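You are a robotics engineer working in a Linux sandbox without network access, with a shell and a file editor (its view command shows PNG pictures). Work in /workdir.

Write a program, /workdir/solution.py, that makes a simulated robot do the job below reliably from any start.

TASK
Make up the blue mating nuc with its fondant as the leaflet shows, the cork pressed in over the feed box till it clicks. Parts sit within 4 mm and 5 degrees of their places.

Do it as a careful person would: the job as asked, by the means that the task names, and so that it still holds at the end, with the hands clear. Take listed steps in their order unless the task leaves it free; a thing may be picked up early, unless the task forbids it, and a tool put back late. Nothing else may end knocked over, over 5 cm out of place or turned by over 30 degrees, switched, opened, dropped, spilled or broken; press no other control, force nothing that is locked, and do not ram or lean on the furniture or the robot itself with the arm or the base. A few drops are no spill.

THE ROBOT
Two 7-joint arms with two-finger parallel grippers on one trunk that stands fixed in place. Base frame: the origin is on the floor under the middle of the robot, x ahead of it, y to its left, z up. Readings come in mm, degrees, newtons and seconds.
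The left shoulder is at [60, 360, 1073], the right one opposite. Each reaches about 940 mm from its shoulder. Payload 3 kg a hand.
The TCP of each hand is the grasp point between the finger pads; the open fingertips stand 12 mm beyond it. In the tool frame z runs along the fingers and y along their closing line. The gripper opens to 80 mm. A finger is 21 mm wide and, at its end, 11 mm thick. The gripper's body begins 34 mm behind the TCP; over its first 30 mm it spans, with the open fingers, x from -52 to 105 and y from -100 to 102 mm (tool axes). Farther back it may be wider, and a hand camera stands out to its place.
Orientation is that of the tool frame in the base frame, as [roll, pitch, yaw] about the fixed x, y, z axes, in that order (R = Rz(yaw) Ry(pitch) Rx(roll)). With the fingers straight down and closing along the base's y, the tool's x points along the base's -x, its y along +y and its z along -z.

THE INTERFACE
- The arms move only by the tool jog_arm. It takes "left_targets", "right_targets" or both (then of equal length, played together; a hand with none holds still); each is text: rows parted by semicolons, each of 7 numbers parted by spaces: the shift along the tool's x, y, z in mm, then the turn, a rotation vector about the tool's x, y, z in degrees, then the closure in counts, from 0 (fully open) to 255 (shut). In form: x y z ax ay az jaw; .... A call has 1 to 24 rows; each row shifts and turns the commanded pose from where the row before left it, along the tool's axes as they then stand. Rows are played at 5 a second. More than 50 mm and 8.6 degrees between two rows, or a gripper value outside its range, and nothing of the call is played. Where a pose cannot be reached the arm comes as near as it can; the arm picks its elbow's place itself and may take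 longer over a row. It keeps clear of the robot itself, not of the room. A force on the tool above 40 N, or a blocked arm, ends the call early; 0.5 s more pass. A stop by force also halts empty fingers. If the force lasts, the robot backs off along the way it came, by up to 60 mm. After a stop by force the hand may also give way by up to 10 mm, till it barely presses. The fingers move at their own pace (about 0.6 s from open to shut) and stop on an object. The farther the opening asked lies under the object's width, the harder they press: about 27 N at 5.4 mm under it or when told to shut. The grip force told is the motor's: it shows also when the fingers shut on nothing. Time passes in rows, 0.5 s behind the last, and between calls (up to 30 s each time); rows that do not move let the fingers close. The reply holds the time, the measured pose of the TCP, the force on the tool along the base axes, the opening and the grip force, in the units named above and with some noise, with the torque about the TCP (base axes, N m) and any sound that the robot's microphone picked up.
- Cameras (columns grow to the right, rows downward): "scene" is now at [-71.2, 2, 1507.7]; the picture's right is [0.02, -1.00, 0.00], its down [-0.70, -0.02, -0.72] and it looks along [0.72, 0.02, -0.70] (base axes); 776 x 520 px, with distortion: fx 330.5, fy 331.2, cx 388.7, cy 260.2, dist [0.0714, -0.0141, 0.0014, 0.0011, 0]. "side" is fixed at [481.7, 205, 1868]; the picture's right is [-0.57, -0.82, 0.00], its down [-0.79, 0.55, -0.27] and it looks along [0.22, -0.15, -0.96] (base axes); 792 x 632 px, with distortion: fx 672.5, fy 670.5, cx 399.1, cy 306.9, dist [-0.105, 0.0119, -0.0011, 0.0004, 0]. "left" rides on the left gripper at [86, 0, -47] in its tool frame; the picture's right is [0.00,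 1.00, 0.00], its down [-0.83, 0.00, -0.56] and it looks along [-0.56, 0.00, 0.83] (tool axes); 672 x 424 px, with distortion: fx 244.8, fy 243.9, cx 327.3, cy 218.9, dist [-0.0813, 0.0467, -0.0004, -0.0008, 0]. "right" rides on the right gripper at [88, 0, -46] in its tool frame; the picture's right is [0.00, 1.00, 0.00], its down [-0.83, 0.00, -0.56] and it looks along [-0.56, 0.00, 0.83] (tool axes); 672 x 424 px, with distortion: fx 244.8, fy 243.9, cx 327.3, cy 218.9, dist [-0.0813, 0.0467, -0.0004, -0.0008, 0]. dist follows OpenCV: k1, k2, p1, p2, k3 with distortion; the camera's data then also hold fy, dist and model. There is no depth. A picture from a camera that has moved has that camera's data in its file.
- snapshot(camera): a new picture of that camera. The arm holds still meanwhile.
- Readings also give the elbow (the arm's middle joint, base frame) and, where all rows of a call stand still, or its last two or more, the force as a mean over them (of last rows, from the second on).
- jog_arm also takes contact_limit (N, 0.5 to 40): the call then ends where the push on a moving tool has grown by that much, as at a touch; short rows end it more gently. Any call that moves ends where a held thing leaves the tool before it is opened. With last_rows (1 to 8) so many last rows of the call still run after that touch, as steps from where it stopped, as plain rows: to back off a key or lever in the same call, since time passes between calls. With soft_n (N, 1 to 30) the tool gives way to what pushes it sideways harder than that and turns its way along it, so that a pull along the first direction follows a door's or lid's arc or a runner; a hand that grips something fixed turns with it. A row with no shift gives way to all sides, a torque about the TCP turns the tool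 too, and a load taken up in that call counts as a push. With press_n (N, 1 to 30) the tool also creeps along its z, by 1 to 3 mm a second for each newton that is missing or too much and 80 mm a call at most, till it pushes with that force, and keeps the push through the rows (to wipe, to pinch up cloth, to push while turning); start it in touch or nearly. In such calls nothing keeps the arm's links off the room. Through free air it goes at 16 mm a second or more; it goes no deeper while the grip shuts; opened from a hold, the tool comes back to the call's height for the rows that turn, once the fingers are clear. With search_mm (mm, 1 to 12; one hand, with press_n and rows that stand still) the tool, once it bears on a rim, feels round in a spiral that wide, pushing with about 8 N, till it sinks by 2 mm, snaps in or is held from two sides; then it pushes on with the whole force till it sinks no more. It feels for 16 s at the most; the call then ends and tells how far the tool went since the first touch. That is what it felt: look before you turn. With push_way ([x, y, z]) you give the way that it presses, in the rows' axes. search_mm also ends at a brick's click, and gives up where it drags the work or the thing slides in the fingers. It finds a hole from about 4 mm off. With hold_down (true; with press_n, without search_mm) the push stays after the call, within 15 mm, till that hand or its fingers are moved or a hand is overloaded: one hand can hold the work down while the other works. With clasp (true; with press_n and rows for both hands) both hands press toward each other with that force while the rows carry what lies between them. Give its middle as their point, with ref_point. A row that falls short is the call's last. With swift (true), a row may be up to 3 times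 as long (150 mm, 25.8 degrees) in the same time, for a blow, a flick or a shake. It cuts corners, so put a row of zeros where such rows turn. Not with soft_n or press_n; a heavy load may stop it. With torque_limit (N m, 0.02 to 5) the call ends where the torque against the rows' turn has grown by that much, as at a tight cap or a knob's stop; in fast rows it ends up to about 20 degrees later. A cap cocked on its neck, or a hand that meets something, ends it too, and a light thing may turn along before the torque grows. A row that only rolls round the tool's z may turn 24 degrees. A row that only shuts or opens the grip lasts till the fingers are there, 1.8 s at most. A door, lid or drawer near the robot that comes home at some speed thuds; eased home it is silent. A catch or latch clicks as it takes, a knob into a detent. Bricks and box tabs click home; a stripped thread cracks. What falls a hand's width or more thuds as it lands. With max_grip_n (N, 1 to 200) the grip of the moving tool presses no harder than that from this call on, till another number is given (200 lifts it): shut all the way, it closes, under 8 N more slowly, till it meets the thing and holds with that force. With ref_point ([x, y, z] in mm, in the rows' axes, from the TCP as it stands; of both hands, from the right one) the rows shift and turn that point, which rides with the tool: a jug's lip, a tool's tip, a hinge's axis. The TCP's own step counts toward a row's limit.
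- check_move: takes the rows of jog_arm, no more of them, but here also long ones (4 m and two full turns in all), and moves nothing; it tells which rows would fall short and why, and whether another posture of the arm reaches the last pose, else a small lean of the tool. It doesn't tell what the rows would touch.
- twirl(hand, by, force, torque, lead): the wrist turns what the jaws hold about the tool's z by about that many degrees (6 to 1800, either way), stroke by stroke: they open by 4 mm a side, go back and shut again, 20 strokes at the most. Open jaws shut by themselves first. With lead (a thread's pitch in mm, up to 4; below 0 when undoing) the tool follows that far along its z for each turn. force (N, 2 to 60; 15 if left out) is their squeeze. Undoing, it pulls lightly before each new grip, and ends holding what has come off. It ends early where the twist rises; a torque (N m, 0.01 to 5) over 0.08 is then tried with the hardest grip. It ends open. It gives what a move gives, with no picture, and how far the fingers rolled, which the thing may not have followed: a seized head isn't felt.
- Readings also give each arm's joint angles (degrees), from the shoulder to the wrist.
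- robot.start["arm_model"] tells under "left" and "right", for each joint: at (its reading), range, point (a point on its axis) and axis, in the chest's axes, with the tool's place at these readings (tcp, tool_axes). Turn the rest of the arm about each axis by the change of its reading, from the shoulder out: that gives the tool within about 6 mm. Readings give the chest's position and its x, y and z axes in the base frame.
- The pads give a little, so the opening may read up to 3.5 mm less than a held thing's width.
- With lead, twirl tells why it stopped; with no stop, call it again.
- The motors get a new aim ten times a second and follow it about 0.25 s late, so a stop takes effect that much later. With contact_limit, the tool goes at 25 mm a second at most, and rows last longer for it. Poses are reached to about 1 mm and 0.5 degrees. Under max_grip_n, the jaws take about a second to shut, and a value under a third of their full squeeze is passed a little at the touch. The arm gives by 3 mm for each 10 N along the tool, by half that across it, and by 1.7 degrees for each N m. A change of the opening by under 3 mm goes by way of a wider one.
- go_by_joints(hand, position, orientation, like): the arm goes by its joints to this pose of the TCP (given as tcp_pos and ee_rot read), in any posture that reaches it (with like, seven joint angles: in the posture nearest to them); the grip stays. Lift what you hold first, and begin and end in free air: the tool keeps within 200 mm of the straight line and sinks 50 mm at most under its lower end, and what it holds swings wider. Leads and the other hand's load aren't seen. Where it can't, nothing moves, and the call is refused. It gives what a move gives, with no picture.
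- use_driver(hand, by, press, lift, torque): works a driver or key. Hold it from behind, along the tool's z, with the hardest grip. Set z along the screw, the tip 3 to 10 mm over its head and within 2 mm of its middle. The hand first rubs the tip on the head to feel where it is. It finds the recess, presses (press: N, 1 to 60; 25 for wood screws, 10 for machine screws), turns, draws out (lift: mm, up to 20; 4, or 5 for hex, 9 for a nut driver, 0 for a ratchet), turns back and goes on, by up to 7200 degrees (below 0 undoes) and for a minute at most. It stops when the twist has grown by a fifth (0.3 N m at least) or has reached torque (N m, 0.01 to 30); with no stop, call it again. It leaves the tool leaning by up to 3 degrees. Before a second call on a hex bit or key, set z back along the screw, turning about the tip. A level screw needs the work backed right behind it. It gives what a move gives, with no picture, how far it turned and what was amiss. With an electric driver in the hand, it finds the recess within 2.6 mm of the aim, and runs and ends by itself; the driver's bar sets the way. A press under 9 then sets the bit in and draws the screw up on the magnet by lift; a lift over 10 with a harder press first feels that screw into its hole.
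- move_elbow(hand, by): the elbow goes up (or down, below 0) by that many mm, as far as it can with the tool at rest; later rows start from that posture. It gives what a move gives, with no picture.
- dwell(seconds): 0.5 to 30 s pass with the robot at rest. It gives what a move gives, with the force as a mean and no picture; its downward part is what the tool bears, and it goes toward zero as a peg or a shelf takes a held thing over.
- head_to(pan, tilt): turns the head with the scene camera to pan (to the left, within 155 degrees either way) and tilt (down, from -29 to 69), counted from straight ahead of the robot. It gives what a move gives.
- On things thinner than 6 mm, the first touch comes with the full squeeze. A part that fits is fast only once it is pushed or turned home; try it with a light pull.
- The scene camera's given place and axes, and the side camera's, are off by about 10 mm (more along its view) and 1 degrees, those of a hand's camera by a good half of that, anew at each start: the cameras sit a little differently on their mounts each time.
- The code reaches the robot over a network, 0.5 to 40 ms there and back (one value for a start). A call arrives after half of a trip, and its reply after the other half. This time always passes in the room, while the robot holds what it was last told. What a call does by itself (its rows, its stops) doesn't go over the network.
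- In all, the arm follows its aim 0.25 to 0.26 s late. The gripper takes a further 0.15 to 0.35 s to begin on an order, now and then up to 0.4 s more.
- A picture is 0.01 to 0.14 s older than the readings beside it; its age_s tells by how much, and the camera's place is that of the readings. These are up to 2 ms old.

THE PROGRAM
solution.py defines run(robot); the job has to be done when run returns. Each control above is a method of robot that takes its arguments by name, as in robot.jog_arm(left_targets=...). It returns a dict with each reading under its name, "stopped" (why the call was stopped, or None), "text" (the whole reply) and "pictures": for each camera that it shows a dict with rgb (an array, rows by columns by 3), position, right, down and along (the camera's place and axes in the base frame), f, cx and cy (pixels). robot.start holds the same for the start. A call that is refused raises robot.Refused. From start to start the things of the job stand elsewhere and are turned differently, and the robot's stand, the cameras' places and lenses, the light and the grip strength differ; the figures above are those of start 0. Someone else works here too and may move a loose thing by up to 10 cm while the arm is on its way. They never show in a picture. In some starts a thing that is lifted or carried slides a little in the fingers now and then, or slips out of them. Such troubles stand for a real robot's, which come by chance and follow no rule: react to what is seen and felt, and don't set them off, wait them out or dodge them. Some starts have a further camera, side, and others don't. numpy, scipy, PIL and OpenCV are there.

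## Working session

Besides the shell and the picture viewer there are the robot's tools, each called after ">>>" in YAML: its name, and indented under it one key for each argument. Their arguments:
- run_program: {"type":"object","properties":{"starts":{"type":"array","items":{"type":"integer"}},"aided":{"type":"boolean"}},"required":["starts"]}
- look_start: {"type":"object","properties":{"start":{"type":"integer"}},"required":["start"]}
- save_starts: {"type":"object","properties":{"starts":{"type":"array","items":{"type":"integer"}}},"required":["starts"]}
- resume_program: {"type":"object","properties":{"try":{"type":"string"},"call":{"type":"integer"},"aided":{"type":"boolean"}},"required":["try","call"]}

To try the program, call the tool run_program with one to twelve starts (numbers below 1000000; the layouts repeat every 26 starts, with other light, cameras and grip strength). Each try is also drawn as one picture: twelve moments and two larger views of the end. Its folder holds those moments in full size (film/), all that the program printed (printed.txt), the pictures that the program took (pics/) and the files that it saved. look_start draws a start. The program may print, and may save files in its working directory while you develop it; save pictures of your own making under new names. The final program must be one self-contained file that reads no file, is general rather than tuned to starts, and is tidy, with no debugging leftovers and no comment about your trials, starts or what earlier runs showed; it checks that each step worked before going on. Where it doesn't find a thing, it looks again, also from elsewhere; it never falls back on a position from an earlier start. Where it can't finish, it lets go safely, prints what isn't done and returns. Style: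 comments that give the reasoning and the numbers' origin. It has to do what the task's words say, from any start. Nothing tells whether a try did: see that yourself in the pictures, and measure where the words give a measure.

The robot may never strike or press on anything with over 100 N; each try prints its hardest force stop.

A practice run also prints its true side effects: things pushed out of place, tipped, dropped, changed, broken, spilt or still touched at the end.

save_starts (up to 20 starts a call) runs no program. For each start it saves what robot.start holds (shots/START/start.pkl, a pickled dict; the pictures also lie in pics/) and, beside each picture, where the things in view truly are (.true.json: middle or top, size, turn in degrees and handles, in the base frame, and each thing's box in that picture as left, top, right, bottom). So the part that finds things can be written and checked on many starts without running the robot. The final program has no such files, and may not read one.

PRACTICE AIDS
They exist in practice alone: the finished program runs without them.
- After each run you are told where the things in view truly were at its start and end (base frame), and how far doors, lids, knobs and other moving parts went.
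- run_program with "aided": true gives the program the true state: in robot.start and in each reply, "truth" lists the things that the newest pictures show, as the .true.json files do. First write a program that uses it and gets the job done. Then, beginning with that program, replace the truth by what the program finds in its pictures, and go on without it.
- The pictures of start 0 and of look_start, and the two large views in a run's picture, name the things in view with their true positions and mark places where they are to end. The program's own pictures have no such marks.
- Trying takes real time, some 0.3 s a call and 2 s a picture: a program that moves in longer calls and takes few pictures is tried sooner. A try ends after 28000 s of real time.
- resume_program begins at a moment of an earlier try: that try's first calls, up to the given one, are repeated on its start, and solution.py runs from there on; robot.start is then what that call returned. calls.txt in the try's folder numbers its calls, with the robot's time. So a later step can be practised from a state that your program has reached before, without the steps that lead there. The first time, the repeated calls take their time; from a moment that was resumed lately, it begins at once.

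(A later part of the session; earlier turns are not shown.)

View /workdir/tmp/leaf.png

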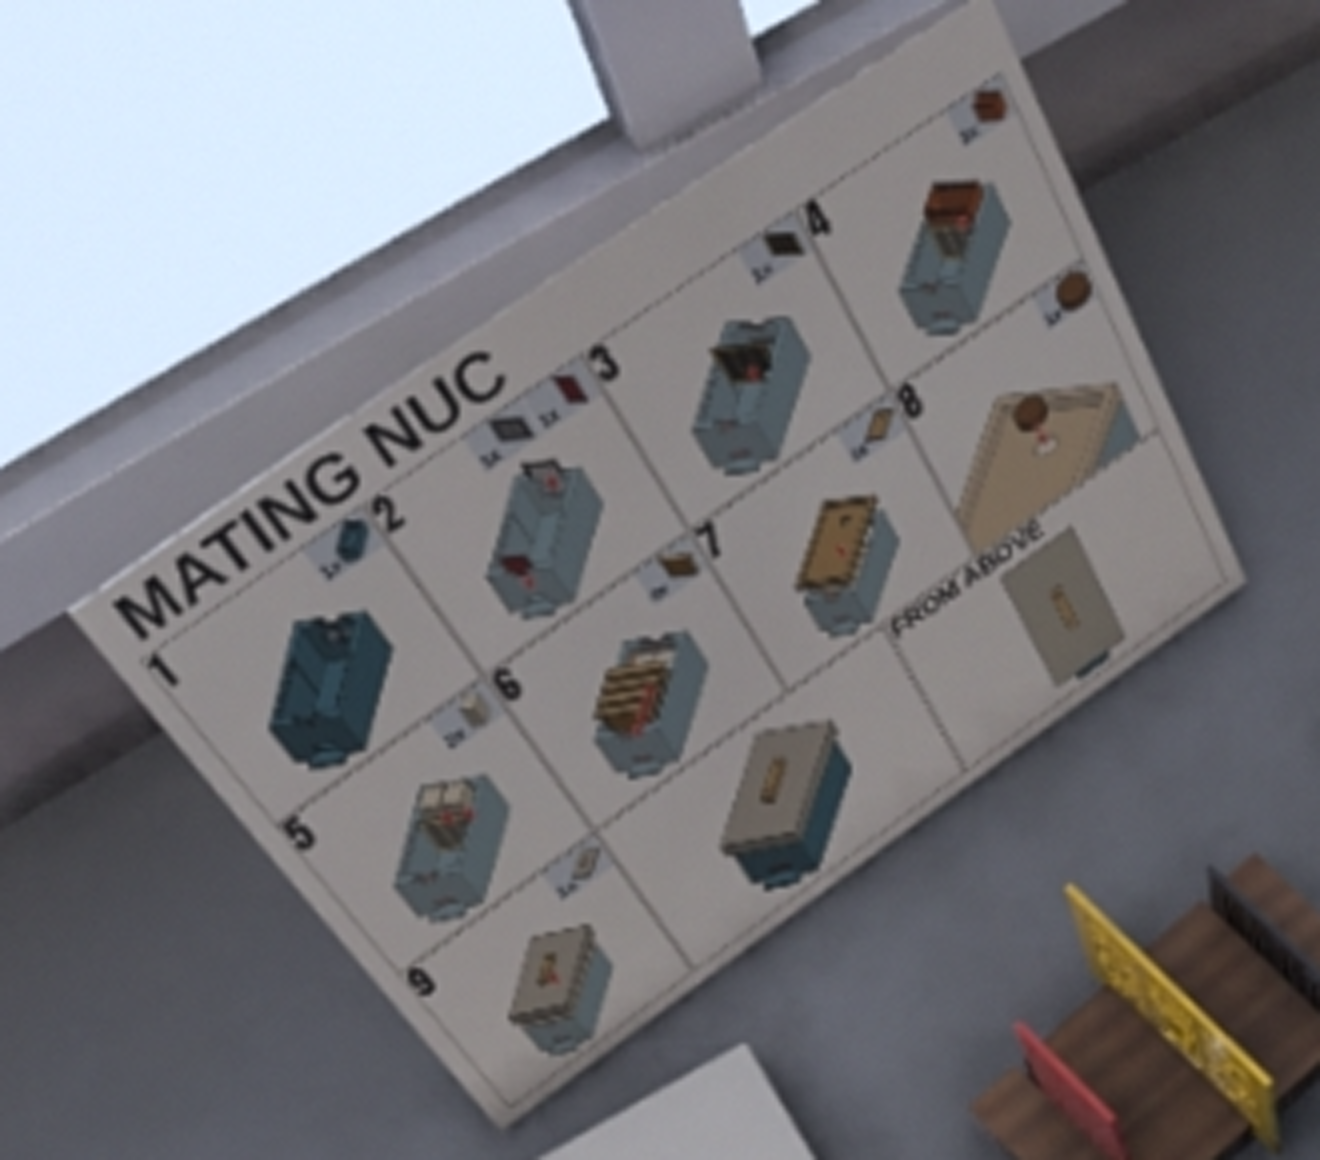

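View /workdir/tmp/all.png

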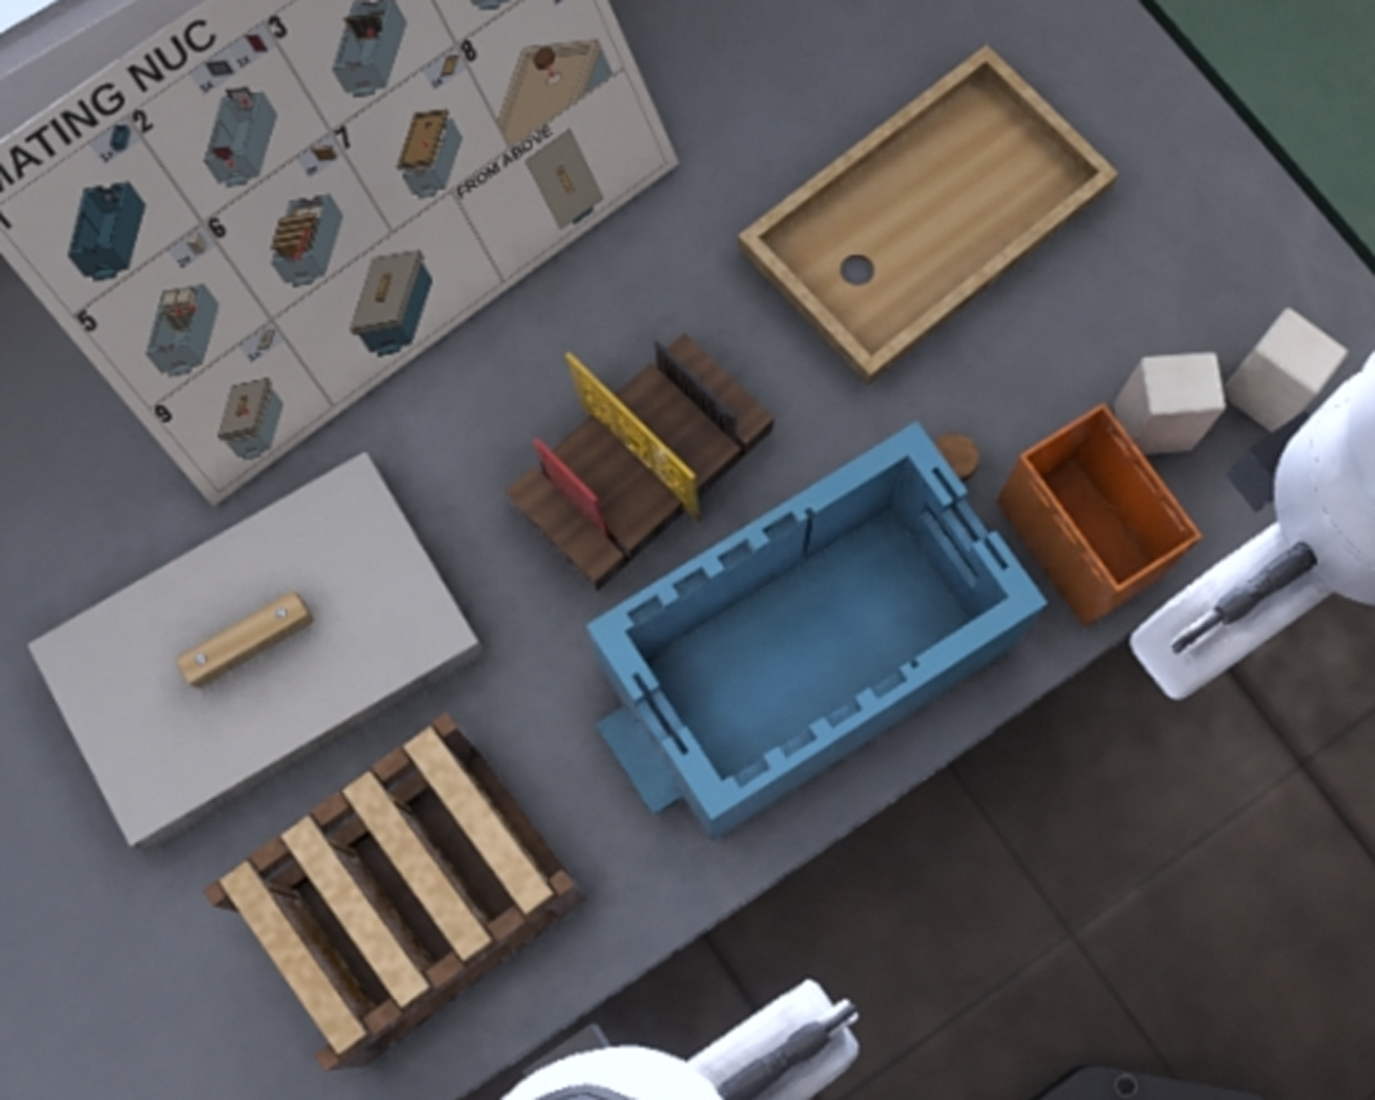

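```bash
cd /workdir; python3 - <<'E'
import json,glob,os,pickle
import numpy as np,cv2
def truth(s):
    th={}
    for g in sorted(glob.glob(f'shots/{s}/pics/*true.json')):
        for t in json.load(open(g))['things']:
            th[(t['name'],tuple(t['centre']))]=t
    return [t for k,t in sorted(th.items())]
for s in range(26):
    T=truth(s); d=pickle.load(open(f'shots/{s}/start.pkl','rb'))
    print(s,list(d['pictures']),d['chest position'],d['left_tcp_pos'],d['right_tcp_pos'],d['head pan, tilt'], d['pictures']['left']['f'], d['pictures']['left']['rgb'].shape)
    print('    ',' | '.join(f"{t['name'][:7]} {t['centre'][0]:.0f},{t['centre'][1]:.0f},{t['centre'][2]:.0f} {t['yaw']:.0f}" for t in T if t['name'] not in('comb frame','entrance gate','vent screen','slotted block')))
ims=[]
for s in range(26):
    im=np.full((520,520,3),255,np.uint8)
    for t in truth(s):
        c=t['centre'];a=np.radians(t['yaw']);R=np.array([[np.cos(a),-np.sin(a)],[np.sin(a),np.cos(a)]])
        p=np.array([[1,1],[1,-1],[-1,-1],[-1,1]])*np.array(t['size'][:2])/2@R.T+c[:2]
        q=np.c_[260-p[:,1]*0.4,(1050-p[:,0])*0.4].astype(np.int32)
        col={'cork':(0,0,255),'feed box':(0,128,255),'mating nuc':(255,0,0)}.get(t['name'],(0,0,0))
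        cv2.polylines(im,[q],True,col,1)
    cv2.putText(im,str(s),(5,20),0,0.7,(0,0,0),2)
    ims.append(im[:230])
ims+= [ims[0]*0]
cv2.imwrite('tmp/lay.png',np.vstack([np.hstack(ims[i*3:i*3+3]) for i in range(9)]))
E
```

```text
0 ['scene', 'right', 'left', 'side'] [0.2, -0.1, 1073.1] [456.4, 258.6, 1100.8] [496.9, -139.4, 1099.8] [1.3, 44.2] 244.8 (424, 672, 3)
     cork 703,-150,750 -82 | feed bo 609,-191,790 -92 | fondant 618,-368,783 -164 | fondant 645,-286,783 -120 | frame s 656,320,796 -87 | inner c 868,-251,750 96 | mating  648,25,800 -92 | nuc roo 858,320,769 87 | queen e 825,33,799 -80
1 ['scene', 'right', 'left', 'side'] [-0.1, -0.0, 1073.1] [630.7, 282.3, 1099.4] [598.0, -250.8, 1038.8] [-0.5, 44.1] 244.8 (424, 672, 3)
     cork 609,-236,750 -169 | feed bo 716,-277,790 15 | fondant 704,-171,783 179 | fondant 774,-409,783 -121 | frame s 638,336,796 -83 | inner c 889,-185,750 -84 | mating  644,18,800 -99 | nuc roo 860,364,769 -75 | queen e 830,63,799 -87
2 ['scene', 'right', 'left', 'side'] [0.1, 0.0, 1073.1] [549.3, 235.5, 1027.6] [600.5, -322.7, 1021.5] [-7.0, 44.1] 244.8 (424, 672, 3)
     cork 593,-512,750 -120 | feed bo 648,-268,790 -75 | fondant 623,-356,783 179 | fondant 642,-445,783 -180 | frame s 647,221,796 -91 | inner c 840,-372,750 -99 | mating  645,-66,800 -92 | nuc roo 822,296,769 93 | queen e 865,-56,799 -62
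3 ['scene', 'right', 'left', 'side'] [0.0, -0.1, 1073.1] [551.9, 183.5, 1023.1] [490.4, -190.2, 1122.4] [-3.8, 43.8] 244.8 (424, 672, 3)
     cork 605,-455,750 57 | feed bo 629,-281,790 96 | fondant 595,-371,783 -24 | fondant 629,-546,783 -45 | frame s 651,258,796 -83 | inner c 843,-437,750 -4 | mating  676,-74,800 -94 | nuc roo 829,291,769 89 | queen e 836,-31,799 -90
4 ['scene', 'right', 'left', 'side'] [0.0, 0.0, 1073.1] [501.0, 265.4, 1106.3] [540.2, -164.1, 1047.5] [5.5, 44.3] 244.8 (424, 672, 3)
     cork 752,-308,750 -99 | feed bo 693,-112,790 81 | fondant 644,-288,783 -85 | fondant 730,-208,783 -39 | frame s 643,394,796 -82 | inner c 902,-148,750 92 | mating  636,104,800 -87 | nuc roo 875,364,769 -97 | queen e 819,98,799 -83
5 ['scene', 'right', 'left', 'side'] [0.1, 0.1, 1072.8] [554.9, 191.3, 1095.9] [630.8, -254.0, 1068.7] [-5.9, 43.2] 244.8 (424, 672, 3)
     cork 735,-419,750 38 | feed bo 612,-350,790 173 | fondant 654,-472,783 -83 | fondant 702,-247,783 72 | frame s 660,209,796 -95 | inner c 857,-339,750 -91 | mating  638,-58,800 -88 | nuc roo 839,194,769 -92 | queen e 870,-64,799 -81
6 ['scene', 'right', 'left', 'side'] [-0.1, -0.1, 1072.8] [622.1, 170.2, 1112.9] [521.8, -230.4, 1054.1] [-3.1, 43.8] 244.8 (424, 672, 3)
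     cork 623,-491,750 117 | feed bo 658,-256,790 -76 | fondant 557,-288,783 89 | fondant 709,-356,783 -147 | frame s 632,235,796 -81 | inner c 851,-429,750 90 | mating  632,-59,800 -91 | nuc roo 889,169,769 81 | queen e 807,-89,799 -87
7 ['scene', 'right', 'left', 'side'] [-0.0, -0.1, 1072.8] [546.9, 348.4, 1064.9] [520.3, -192.8, 1022.0] [4.6, 44.8] 244.8 (424, 672, 3)
     cork 632,-399,750 81 | feed bo 628,-155,790 -87 | fondant 650,-325,783 -70 | fondant 667,-250,783 -162 | frame s 666,356,796 -92 | inner c 839,-295,750 -110 | mating  654,39,800 -92 | nuc roo 855,308,769 -92 | queen e 852,-20,799 -71
8 ['scene', 'right', 'left', 'side'] [-0.0, 0.1, 1073.1] [547.1, 130.8, 1047.8] [494.3, -315.3, 1042.0] [-8.1, 42.4] 244.8 (424, 672, 3)
     cork 726,-429,750 175 | feed bo 614,-469,790 171 | fondant 597,-591,783 140 | fondant 895,-285,783 68 | frame s 643,103,796 -88 | inner c 920,-483,750 12 | mating  658,-172,800 -79 | nuc roo 831,195,769 84 | queen e 836,-141,799 -84
9 ['scene', 'right', 'left', 'side'] [0.0, 0.1, 1072.9] [515.5, 255.4, 1037.6] [659.6, -138.7, 1102.6] [2.8, 44.7] 244.8 (424, 672, 3)
     cork 554,28,750 -87 | feed bo 622,-142,790 166 | fondant 629,-271,783 -22 | fondant 706,-185,783 88 | frame s 640,346,796 -96 | inner c 845,-176,750 -87 | mating  660,92,800 -90 | nuc roo 847,338,769 -98 | queen e 816,91,799 -82
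10 ['scene', 'right', 'left', 'side'] [0.2, 0.1, 1073.0] [490.9, 239.2, 1025.6] [620.9, -168.0, 1021.4] [-1.2, 43.3] 244.8 (424, 672, 3)
     cork 636,-305,750 47 | feed bo 634,-163,790 -89 | fondant 591,-379,783 17 | fondant 768,-366,783 121 | frame s 654,372,796 -96 | inner c 814,-190,750 -89 | mating  655,115,800 -93 | nuc roo 847,344,769 -89 | queen e 855,66,799 -65
11 ['scene', 'right', 'left', 'side'] [-0.1, -0.1, 1072.9] [502.4, 223.0, 1064.2] [456.4, -270.9, 1035.2] [-4.9, 43.6] 244.8 (424, 672, 3)
     cork 667,-456,750 127 | feed bo 649,-268,790 -91 | fondant 571,-414,783 118 | fondant 680,-360,783 -28 | frame s 640,214,796 -82 | inner c 860,-398,750 62 | mating  629,-67,800 -88 | nuc roo 833,233,769 -90 | queen e 795,-100,799 -95
12 ['scene', 'right', 'left', 'side'] [-0.1, -0.0, 1073.1] [488.0, 238.7, 1064.3] [564.3, -244.5, 1030.5] [-1.1, 43.8] 244.8 (424, 672, 3)
     cork 760,-132,750 39 | feed bo 643,-172,790 77 | fondant 623,-383,783 81 | fondant 751,-261,783 71 | frame s 644,298,796 -87 | inner c 883,-213,750 -93 | mating  641,37,800 -88 | nuc roo 862,323,769 -92 | queen e 795,40,799 -84
13 ['scene', 'right', 'left', 'side'] [-0.1, -0.1, 1073.0] [555.8, 258.5, 1016.1] [643.8, -192.1, 1058.3] [-3.2, 47.0] 244.8 (424, 672, 3)
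     cork 730,-355,750 75 | feed bo 608,-164,790 31 | fondant 630,-345,783 -16 | fondant 714,-228,783 -63 | frame s 629,305,796 -87 | inner c 863,-238,750 -102 | mating  659,56,800 -87 | nuc roo 852,292,769 -95 | queen e 812,27,799 -95
14 ['scene', 'right', 'left', 'side'] [-0.1, -0.0, 1073.0] [589.3, 206.1, 1075.6] [462.6, -274.6, 1081.3] [-9.8, 44.2] 244.8 (424, 672, 3)
     cork 644,-476,750 81 | feed bo 609,-301,790 -140 | fondant 570,-512,783 13 | fondant 778,-526,783 157 | frame s 637,216,796 -97 | inner c 833,-330,750 -94 | mating  633,-73,800 -89 | nuc roo 846,315,769 76 | queen e 823,-78,799 -113
15 ['scene', 'right', 'left', 'side'] [0.1, -0.0, 1073.1] [480.1, 255.8, 1077.0] [576.8, -189.8, 1103.8] [8.0, 44.2] 244.8 (424, 672, 3)
     cork 598,-327,750 167 | feed bo 617,-117,790 -95 | fondant 590,-209,783 -178 | fondant 668,-282,783 179 | frame s 640,394,796 -96 | inner c 820,-218,750 -105 | mating  646,91,800 -88 | nuc roo 841,370,769 -87 | queen e 827,75,799 -83
16 ['scene', 'right', 'left', 'side'] [0.0, 0.0, 1073.2] [458.5, 287.3, 1081.2] [647.8, -136.5, 1048.8] [6.7, 46.1] 244.8 (424, 672, 3)
     cork 719,-338,750 -145 | feed bo 597,-184,790 -97 | fondant 599,-287,783 -41 | fondant 705,-183,783 64 | frame s 660,356,796 -88 | inner c 839,-257,750 -87 | mating  649,66,800 -89 | nuc roo 838,291,769 -88 | queen e 831,40,799 -86
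17 ['scene', 'right', 'left', 'side'] [-0.1, -0.0, 1072.9] [567.0, 343.0, 1108.5] [618.9, -157.9, 1110.5] [0.0, 44.7] 244.8 (424, 672, 3)
     cork 686,-428,750 38 | feed bo 665,-197,790 -100 | fondant 693,-308,783 -101 | fondant 783,-420,783 169 | frame s 635,312,796 -96 | inner c 836,-222,750 -88 | mating  628,28,800 -80 | nuc roo 826,274,769 -94 | queen e 800,16,799 -101
18 ['scene', 'right', 'left', 'side'] [-0.0, -0.0, 1072.9] [341.9, 671.2, 1024.7] [562.0, -139.0, 1115.4] [-0.9, 42.8] 244.8 (424, 672, 3)
     comb ho 655,720,749 -85 | cork 639,-342,750 -177 | feed bo 674,-185,790 -94 | fondant 649,-272,783 -177 | fondant 657,-445,783 55 | inner c 849,-235,750 -79 | mating  660,33,800 -87 | nuc roo 848,291,769 -94 | queen e 869,39,799 -109
19 ['scene', 'right', 'left', 'side'] [-0.1, 0.0, 1073.0] [620.1, 270.2, 1025.1] [521.8, -169.4, 1025.9] [3.0, 44.1] 244.8 (424, 672, 3)
     cork 597,-352,750 78 | feed bo 615,-162,790 -104 | fondant 661,-257,783 14 | fondant 675,-383,783 -28 | frame s 639,350,796 -100 | inner c 823,-273,750 -92 | mating  661,53,800 -88 | nuc roo 844,259,769 -88 | queen e 821,5,799 -89
20 ['scene', 'right', 'left', 'side'] [-0.1, 0.2, 1073.1] [601.1, 230.2, 1068.7] [605.0, -207.3, 1098.5] [1.6, 42.7] 244.8 (424, 672, 3)
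     cork 718,-422,750 120 | feed bo 610,-238,790 -4 | fondant 600,-361,783 169 | fondant 737,-235,783 15 | frame s 652,274,796 -83 | inner c 875,-222,750 -81 | mating  658,20,800 -89 | nuc roo 849,328,769 -88 | queen e 827,31,799 -64
21 ['scene', 'right', 'left', 'side'] [0.0, 0.1, 1073.0] [546.0, 339.7, 1077.1] [547.1, -157.6, 1090.4] [1.8, 43.5] 244.8 (424, 672, 3)
     cork 606,-307,750 24 | feed bo 619,-175,790 -167 | fondant 716,-215,783 -114 | fondant 735,-422,783 165 | frame s 645,356,796 -76 | inner c 832,-234,750 -90 | mating  650,62,800 -94 | nuc roo 839,292,769 -90 | queen e 837,26,799 -67
22 ['scene', 'right', 'left', 'side'] [0.1, 0.1, 1073.0] [461.2, 402.1, 1117.0] [573.1, -128.9, 1032.5] [10.4, 43.5] 244.8 (424, 672, 3)
     cork 609,-240,750 51 | feed bo 634,-72,790 -95 | fondant 594,-155,783 -96 | fondant 704,-302,783 12 | frame s 675,446,796 -88 | inner c 845,-149,750 98 | mating  639,161,800 -97 | nuc roo 949,472,769 107 | queen e 807,105,799 -94
23 ['scene', 'right', 'left', 'side'] [-0.0, 0.1, 1072.9] [515.3, 256.6, 1096.2] [528.4, -220.8, 1100.8] [-3.4, 43.0] 244.8 (424, 672, 3)
     cork 723,-519,750 -19 | feed bo 616,-255,790 25 | fondant 611,-384,783 -44 | fondant 728,-304,783 29 | frame s 656,224,796 -86 | inner c 852,-376,750 92 | mating  645,-32,800 -92 | nuc roo 845,216,769 -83 | queen e 828,-54,799 -104
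24 ['scene', 'right', 'left', 'side'] [-0.0, 0.1, 1073.0] [529.5, 357.1, 1102.8] [421.8, -572.7, 1075.1] [0.5, 54.3] 244.8 (424, 672, 3)
     cork 670,-226,750 -2 | feed bo 654,-56,790 -81 | fondant 592,-172,783 40 | fondant 684,-154,783 18 | frame s 647,433,796 -79 | inner c 840,-176,750 71 | mating  625,152,800 -91 | nuc roo 868,328,769 -87 | queen e 798,89,799 -93
25 ['scene', 'right', 'left', 'side'] [-0.1, -0.1, 1073.2] [545.4, 248.3, 1091.5] [522.2, -203.6, 1096.4] [-1.7, 44.3] 244.8 (424, 672, 3)
     cork 686,-150,750 -13 | feed bo 677,-416,790 -145 | fondant 600,-279,783 -34 | fondant 686,-263,783 89 | frame s 622,344,796 -93 | inner c 843,-214,750 -82 | mating  632,57,800 -87 | nuc roo 820,314,769 -90 | queen e 848,42,799 -68
```

View /workdir/tmp/lay.png

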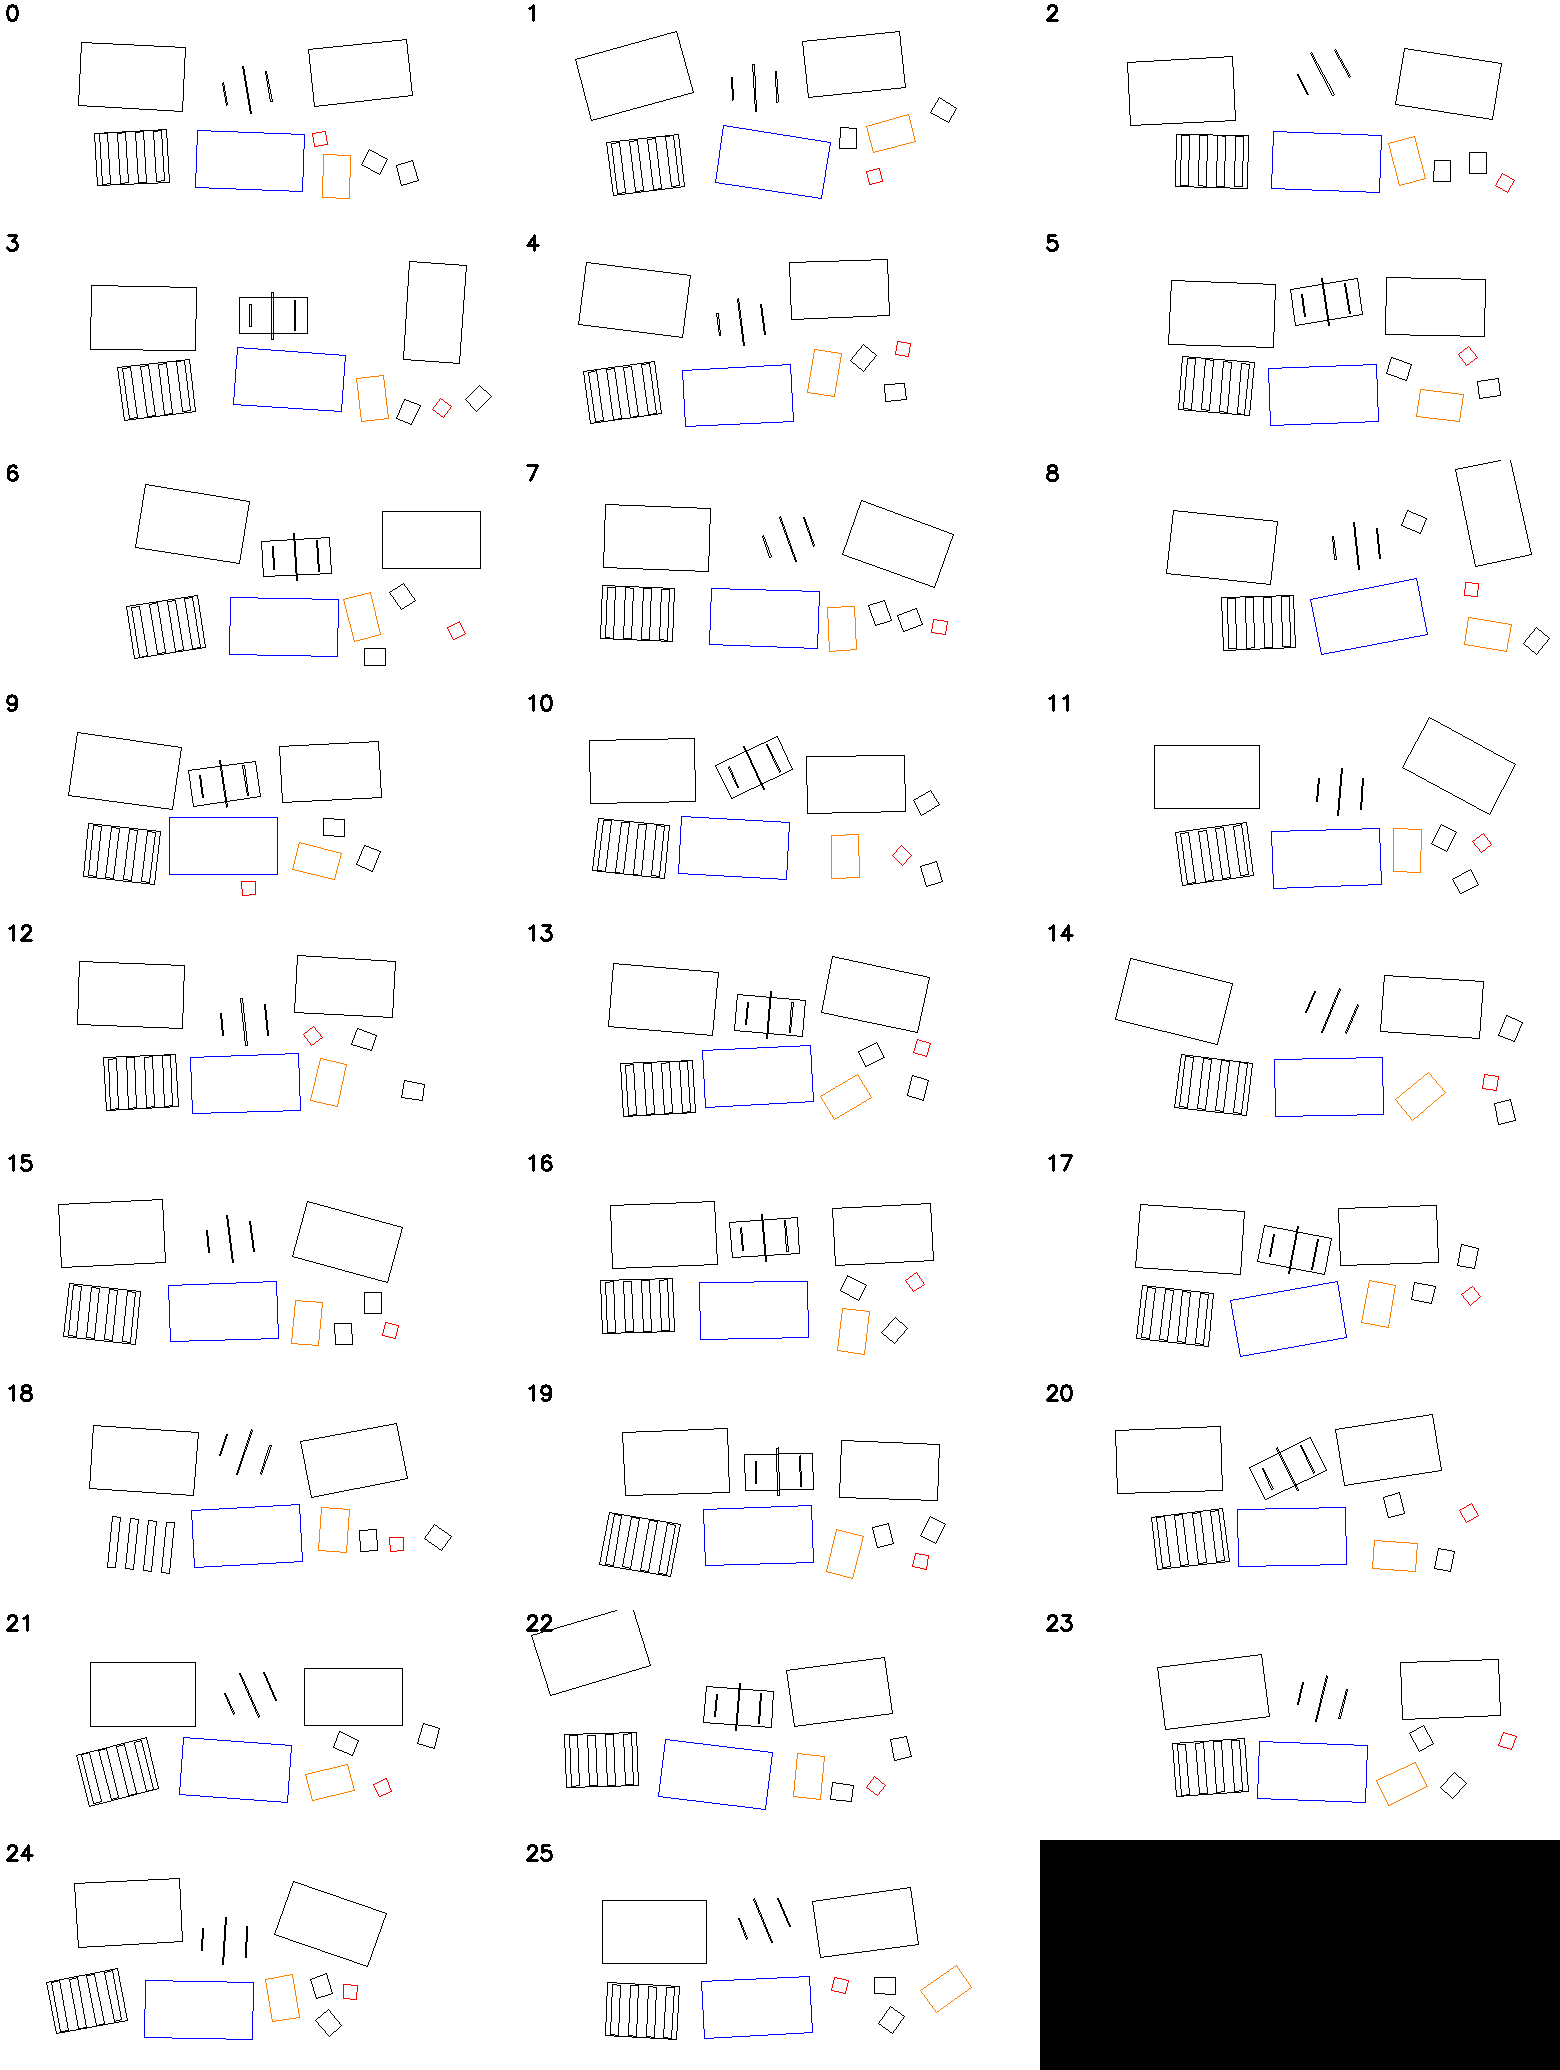

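```bash
cd /workdir; python3 - <<'E'
import cv2,numpy as np
ims=[cv2.resize(cv2.imread(f'shots/{s}/pics/000_right.png'),(448,283),interpolation=cv2.INTER_AREA) for s in range(24)]
cv2.imwrite('tmp/m.png',np.vstack([np.hstack(ims[i*4:i*4+4]) for i in range(6)]))
E
```

```text
(no output)
```

View /workdir/tmp/m.png

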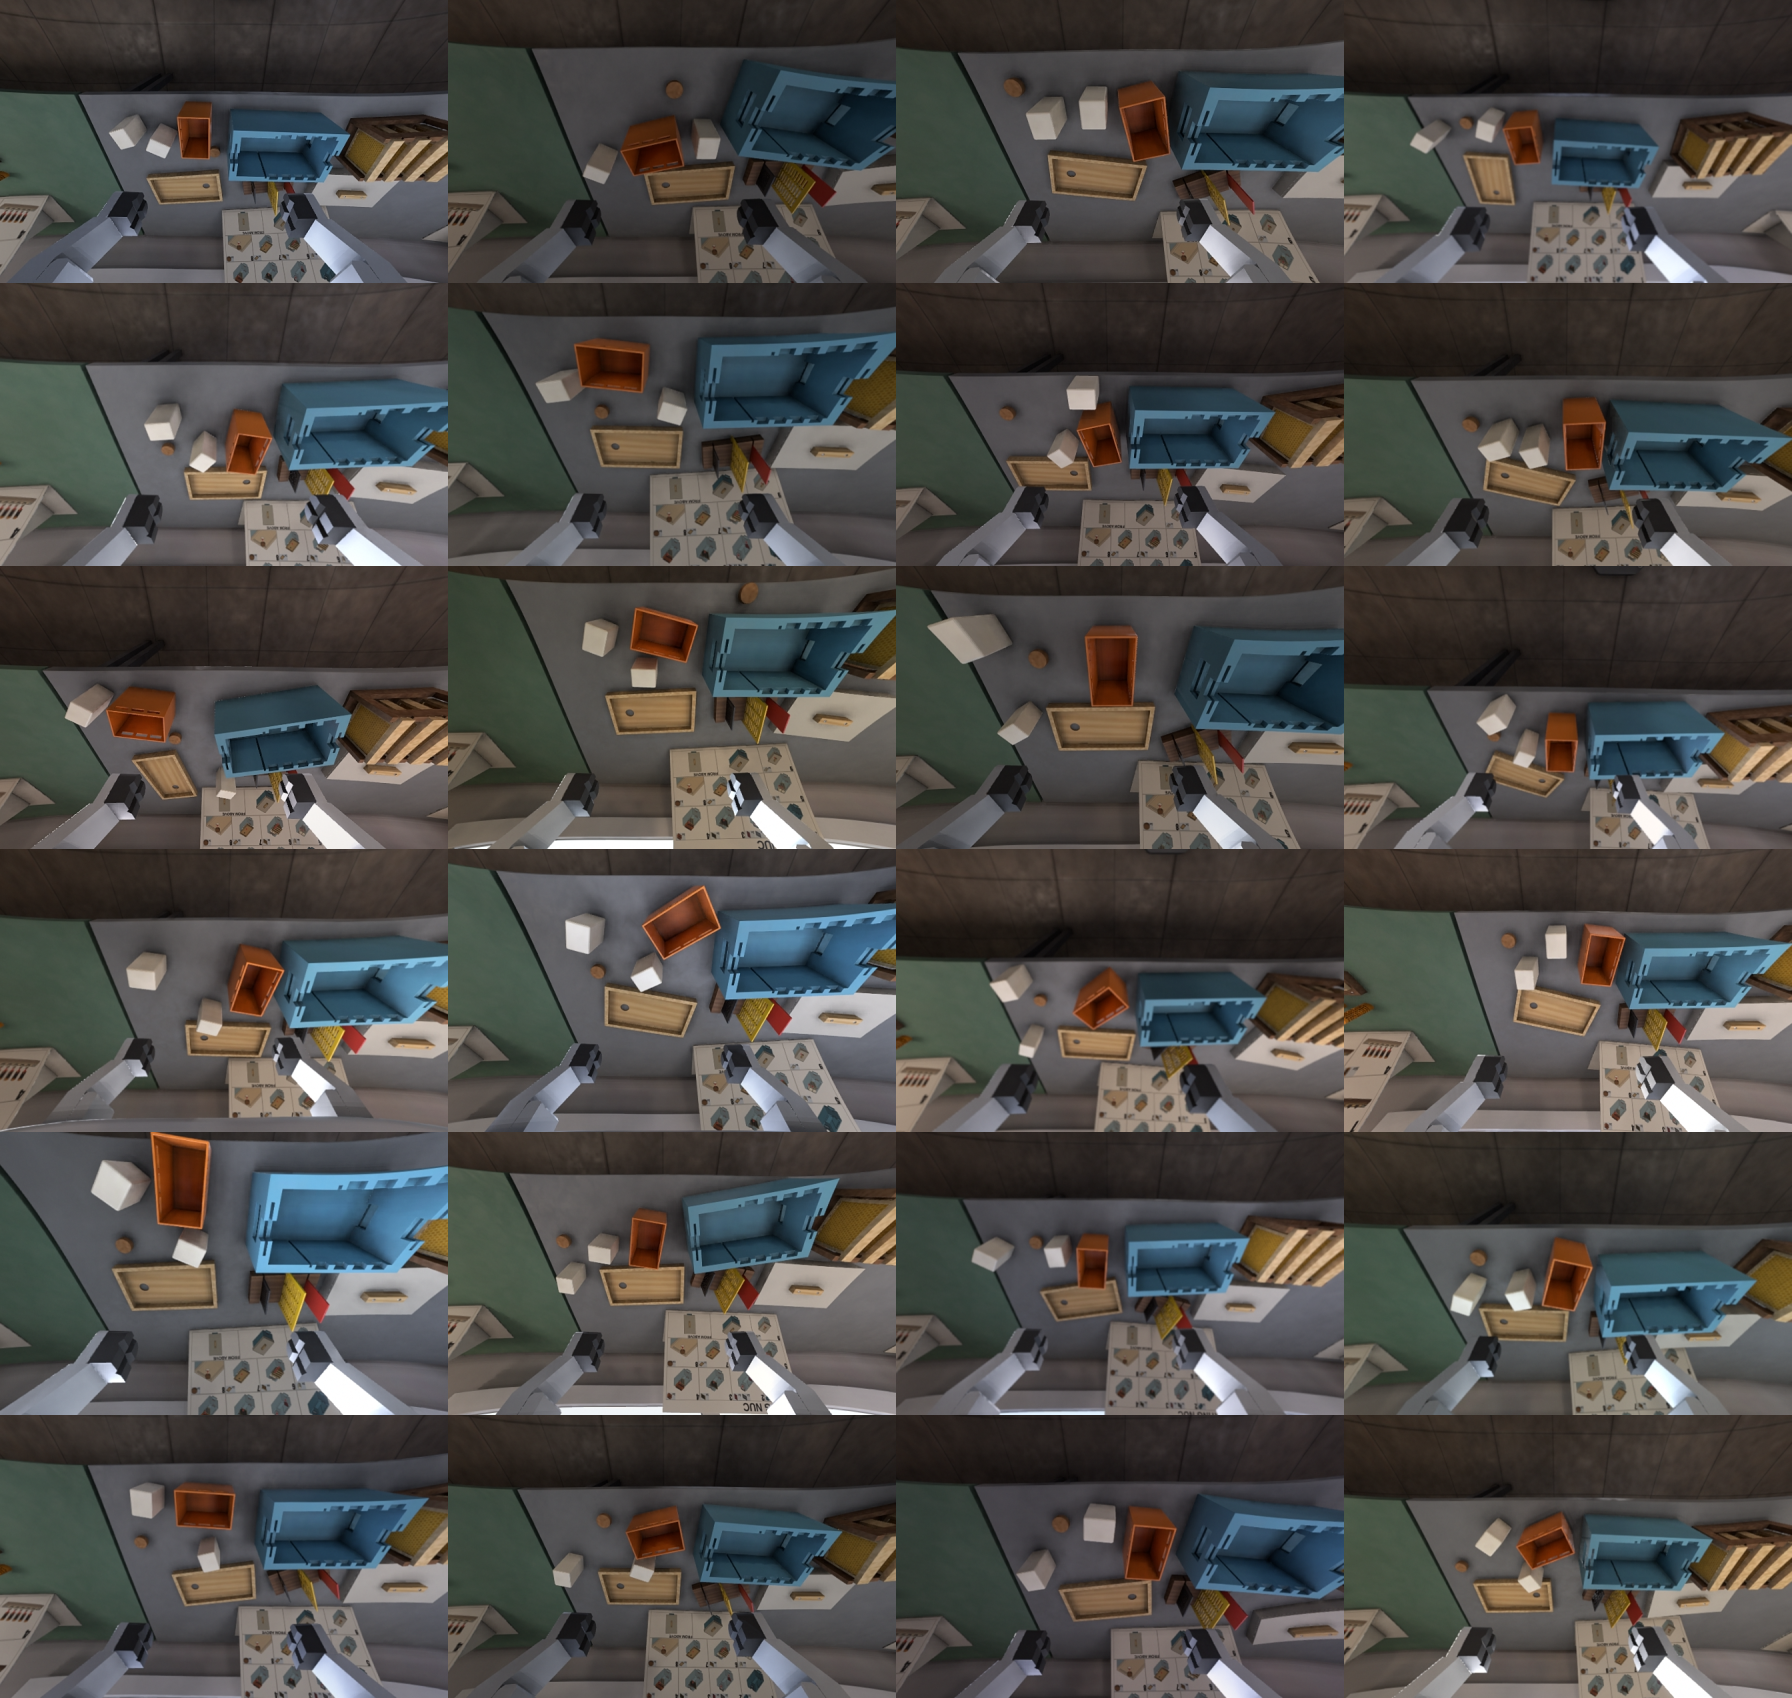

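```bash
cd /workdir; mkdir -p dev; cat > dev/base0.py <<'E'
import numpy as np, cv2, pickle, time
from scipy.spatial.transform import Rotation as Rot

def Rz(d): return Rot.from_euler('z', d, degrees=True).as_matrix()
def Ry(d): return Rot.from_euler('y', d, degrees=True).as_matrix()
def Rx(d): return Rot.from_euler('x', d, degrees=True).as_matrix()
DOWN = np.diag([-1., 1., -1.])
def down(yaw=0, lean=0):
    return Rz(yaw) @ DOWN @ Ry(lean)
CAM = np.array([87., 0, -46.5])
class Arm:
    def __init__(s, robot, hand):
        s.robot, s.hand, s.jaw = robot, hand, 0
        s.take(robot.start)
    def take(s, r):
        s.r = r
        s.p = np.array(r[s.hand+'_tcp_pos'], float)
        s.R = Rot.from_euler('xyz', r[s.hand+'_ee_rot'], degrees=True).as_matrix()
        s.f = np.array(r[s.hand+'_ft_force']); s.w = r[s.hand+'_gripper_width']
        return r
    def rows(s, p, R, step=40, turn=8):
        rv = Rot.from_matrix(s.R.T @ R).as_rotvec(degrees=True)
        n = int(max(1, np.ceil(np.linalg.norm(p-s.p)/step), np.ceil(np.linalg.norm(rv)/turn)))
        out = []; Rc = s.R.copy(); dR = Rot.from_rotvec(rv/n, degrees=True).as_matrix()
        for i in range(n):
            out.append(list(Rc.T @ (p-s.p)/n) + list(rv/n) + [s.jaw]); Rc = Rc @ dR
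        return out
    def play(s, rows, **kw):
        for i in range(0, len(rows), 24):
            t = '; '.join(' '.join('%.3f' % v for v in r[:6]) + ' %d' % r[6] for r in rows[i:i+24])
            r = s.take(s.robot.jog_arm(**{s.hand+'_targets': t}, **kw))
            if r['stopped']: break
        return r
    def go(s, p, R=None, step=40, **kw):
        p = np.array(p, float); R = s.R if R is None else R
        r = s.play(s.rows(p, R, step), **kw)
        print(s.hand, 'go', p.round(1), 'err', (s.p-p).round(1), Rot.from_matrix(s.R@R.T).as_rotvec(degrees=True).round(2), r['stopped'], 'F', s.f, 't', r['time'], list(r.get('pictures', {})))
        return r
    def cam_to(s, c, R):
        return s.go(np.array(c, float) - R @ CAM, R)
    def snap(s):
        r = s.take(s.robot.snapshot(camera=s.hand))
        return r['pictures'][s.hand]
E
cat dev/base0.py > solution.py; cat >> solution.py <<'E'
def run(robot):
    A = Arm(robot, 'right'); L = Arm(robot, 'left')
    L.go([450, 450, 1120])
    print(L.r['text'])
    A.take(L.r)
    # leaflet
    A.go([700, -100, 1100])
    for c, lean in [([800, 30, 1020], -25), ([880, 90, 1000], -25), ([880, -40, 1000], -25), ([860, 90, 940], -30),([860, -40, 940], -30)]:
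        R = down(0, lean)
        A.cam_to(c, R); A.snap()
    print(A.r['text'])
    A.go([700, 0, 1100], down(0, 0))
    for c, yaw, lean in [([648, 25, 1080], 0, 25), ([620, 100, 1000], 0, 20), ([620, -50, 1000], 0, 20), ([560, -190, 980], 0, 20),([650, 25, 1000], 70, 0),([650, 0, 1000], -70, 0)]:
        R = down(yaw, lean)
        A.cam_to(c, R); A.snap()
E
```

```text
(no output)
```

>>> run_program:
  starts: [0]
  aided: true

```text
start 0: the program crashed; ended at 5 s after 4 calls; force stops 0; side effects: none; picture: runs/003_start0/film.png
truly, at the start (base frame, mm): mating nuc middle [648.0, 25.0, 800.0], turned -92.0 degrees; comb frame middle [653.0, 388.0, 811.0], turned -87.0 degrees; comb frame middle [655.0, 343.0, 811.0], turned -87.0 degrees; comb frame middle [657.0, 298.0, 811.0], turned -87.0 degrees; comb frame middle [660.0, 253.0, 811.0], turned -87.0 degrees; entrance gate middle [815.0, 87.0, 801.0], turned -80.0 degrees; queen excluder middle [825.0, 33.0, 799.0], turned -80.0 degrees; vent screen middle [834.0, -22.0, 780.0], turned -80.0 degrees; feed box middle [609.0, -191.0, 790.0], turned -92.0 degrees; fondant block middle [618.0, -368.0, 783.0], turned -164.0 degrees; fondant block middle [645.0, -286.0, 783.0], turned -120.0 degrees; inner cover middle [868.0, -251.0, 750.0], turned 96.0 degrees; nuc roof middle [858.0, 320.0, 769.0], turned 87.0 degrees; cork middle [703.0, -150.0, 750.0], turned -82.0 degrees; frame stand middle [656.0, 320.0, 796.0], turned -87.0 degrees
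truly, at the end (base frame, mm): mating nuc middle [648.0, 25.0, 800.0], turned -92.0 degrees; comb frame middle [653.0, 388.0, 811.0], turned -87.0 degrees; comb frame middle [655.0, 343.0, 811.0], turned -87.0 degrees; comb frame middle [657.0, 298.0, 811.0], turned -87.0 degrees; comb frame middle [660.0, 253.0, 811.0], turned -87.0 degrees; entrance gate middle [815.0, 87.0, 801.0], turned -80.0 degrees; queen excluder middle [825.0, 33.0, 799.0], turned -80.0 degrees; vent screen middle [834.0, -22.0, 780.0], turned -80.0 degrees; feed box middle [609.0, -191.0, 790.0], turned -92.0 degrees; fondant block middle [618.0, -368.0, 783.0], turned -164.0 degrees; fondant block middle [645.0, -286.0, 783.0], turned -120.0 degrees; inner cover middle [868.0, -251.0, 750.0], turned 96.0 degrees; nuc roof middle [858.0, 320.0, 769.0], turned 87.0 degrees; cork middle [703.0, -150.0, 750.0], turned -82.0 degrees; slotted block middle [825.0, 31.0, 753.0], turned -80.0 degrees; nuc leaflet middle [1083.0, 95.0, 873.0], turned -85.0 degrees
left go [ 450.  450. 1120.] err [ 0.5  2.9 -0.2] [-0.2 -0.  -0. ] None F [-0.3 -0.7  0.5] t 1.6 []
time: 1.6
left_tcp_pos: [450.5, 452.9, 1119.8]
left_ee_rot: [-179.8, 0.0, -180.0]
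left_ft_force: [-0.3, -0.7, 0.5]
left_torque: [0.05, 0.02, 0.03]
left_gripper_width: 79.9
left_grasp_force: 0.0
left_joint angles: [-4.0, -28.1, -8.3, 139.3, -4.0, 68.6, -9.9]
left_elbow: [-16.0, 365.0, 1387.3]
right_tcp_pos: [497.0, -139.5, 1099.7]
right_ee_rot: [180.0, 0.0, 180.0]
right_ft_force: [-0.3, -0.6, 0.1]
right_torque: [0.01, 0.0, -0.02]
right_gripper_width: 79.9
right_grasp_force: 0.0
right_joint angles: [20.0, -11.3, 6.5, 126.9, 1.4, 64.3, 25.7]
right_elbow: [72.0, -345.9, 1397.5]
left joints allow a turn about the tool's z of: [250.0, -190.0]
chest position: [0.3, -0.2, 1073.1]
chest axes: [[1.0, 0.0, -0.0001], [0.0, 1.0, 0.0001], [0.0001, -0.0001, 1.0]]
head pan, tilt: [1.3, 44.2]
right go [ 700. -100. 1100.] err [-2.2 -1.5  1.3] [ 0.   0.1 -0. ] None F [-0.7  0.1  0.8] t 3.3 []
right go [ 898.5   30.  1014.6] err [-71.5 -46.2  30. ] [-0.01  9.1   0.1 ] None F [-0.9  0.   0.1] t 5.0 []
Traceback (most recent call last):
  File "solution.py", line 53, in run
    A.cam_to(c, R); A.snap()
                    ~~~~~~^^
  File "solution.py", line 42, in snap
    r = s.take(s.robot.snapshot(camera=s.hand))
  File "solution.py", line 17, in take
    s.p = np.array(r[s.hand+'_tcp_pos'], float)
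                   ~^^^^^^^^^^^^^^^^^^^
KeyError: 'right_tcp_pos'
```

```bash
cd /workdir; python3 - <<'E'
s=open('dev/base0.py').read()
s=s.replace("r = s.take(s.robot.snapshot(camera=s.hand))","r = s.robot.snapshot(camera=s.hand)")
open('dev/base0.py','w').write(s)
E
cat dev/base0.py > solution.py; cat >> solution.py <<'E'
def run(robot):
    A = Arm(robot, 'right'); L = Arm(robot, 'left')
    A.go([450, -450, 1120])
    for i in range(3):
        A.take(robot.dwell(seconds=0.5)); print(A.p, A.r['right_ee_rot'])
    for i in range(3):
        A.play([[0]*7]); print(A.p, A.r['right_ee_rot'])
    L.take(A.r)
    print(robot.check_move(left_targets='-500 0 0 0 0 0 0'))
    L.go([700, 200, 1100], down(0, -30))
    L.go([800, 200, 1100], down(0, -60))
    for c, lean in [([860, 180, 960], -45), ([870, 180, 910], -55), ([850, 70, 960], -45), ([850, 70, 910], -55)]:
        R = down(-8, lean)
        L.cam_to(c, R); L.take(robot.dwell(seconds=0.5)); L.snap()
    print(robot.snapshot(camera='scene').keys())
    L.go([700, 200, 1100], down(0, -30))
    L.go([500, 450, 1100], down(0, 0))
    A.take(L.r)
    A.go([650, 0, 1150], down(0, 0))
    for c, yaw, lean in [([620, 25, 1080], 0, 20), ([600, 100, 1020], 0, 10), ([600, -50, 1020], 0, 10), ([540, -190, 990], 0, 10),([650, -25, 1000], 80, 0),([650, 50, 1000], -80, 0)]:
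        R = down(yaw, lean)
        A.cam_to(c, R); A.take(robot.dwell(seconds=0.5)); A.snap()
E
```

```text
(no output)
```

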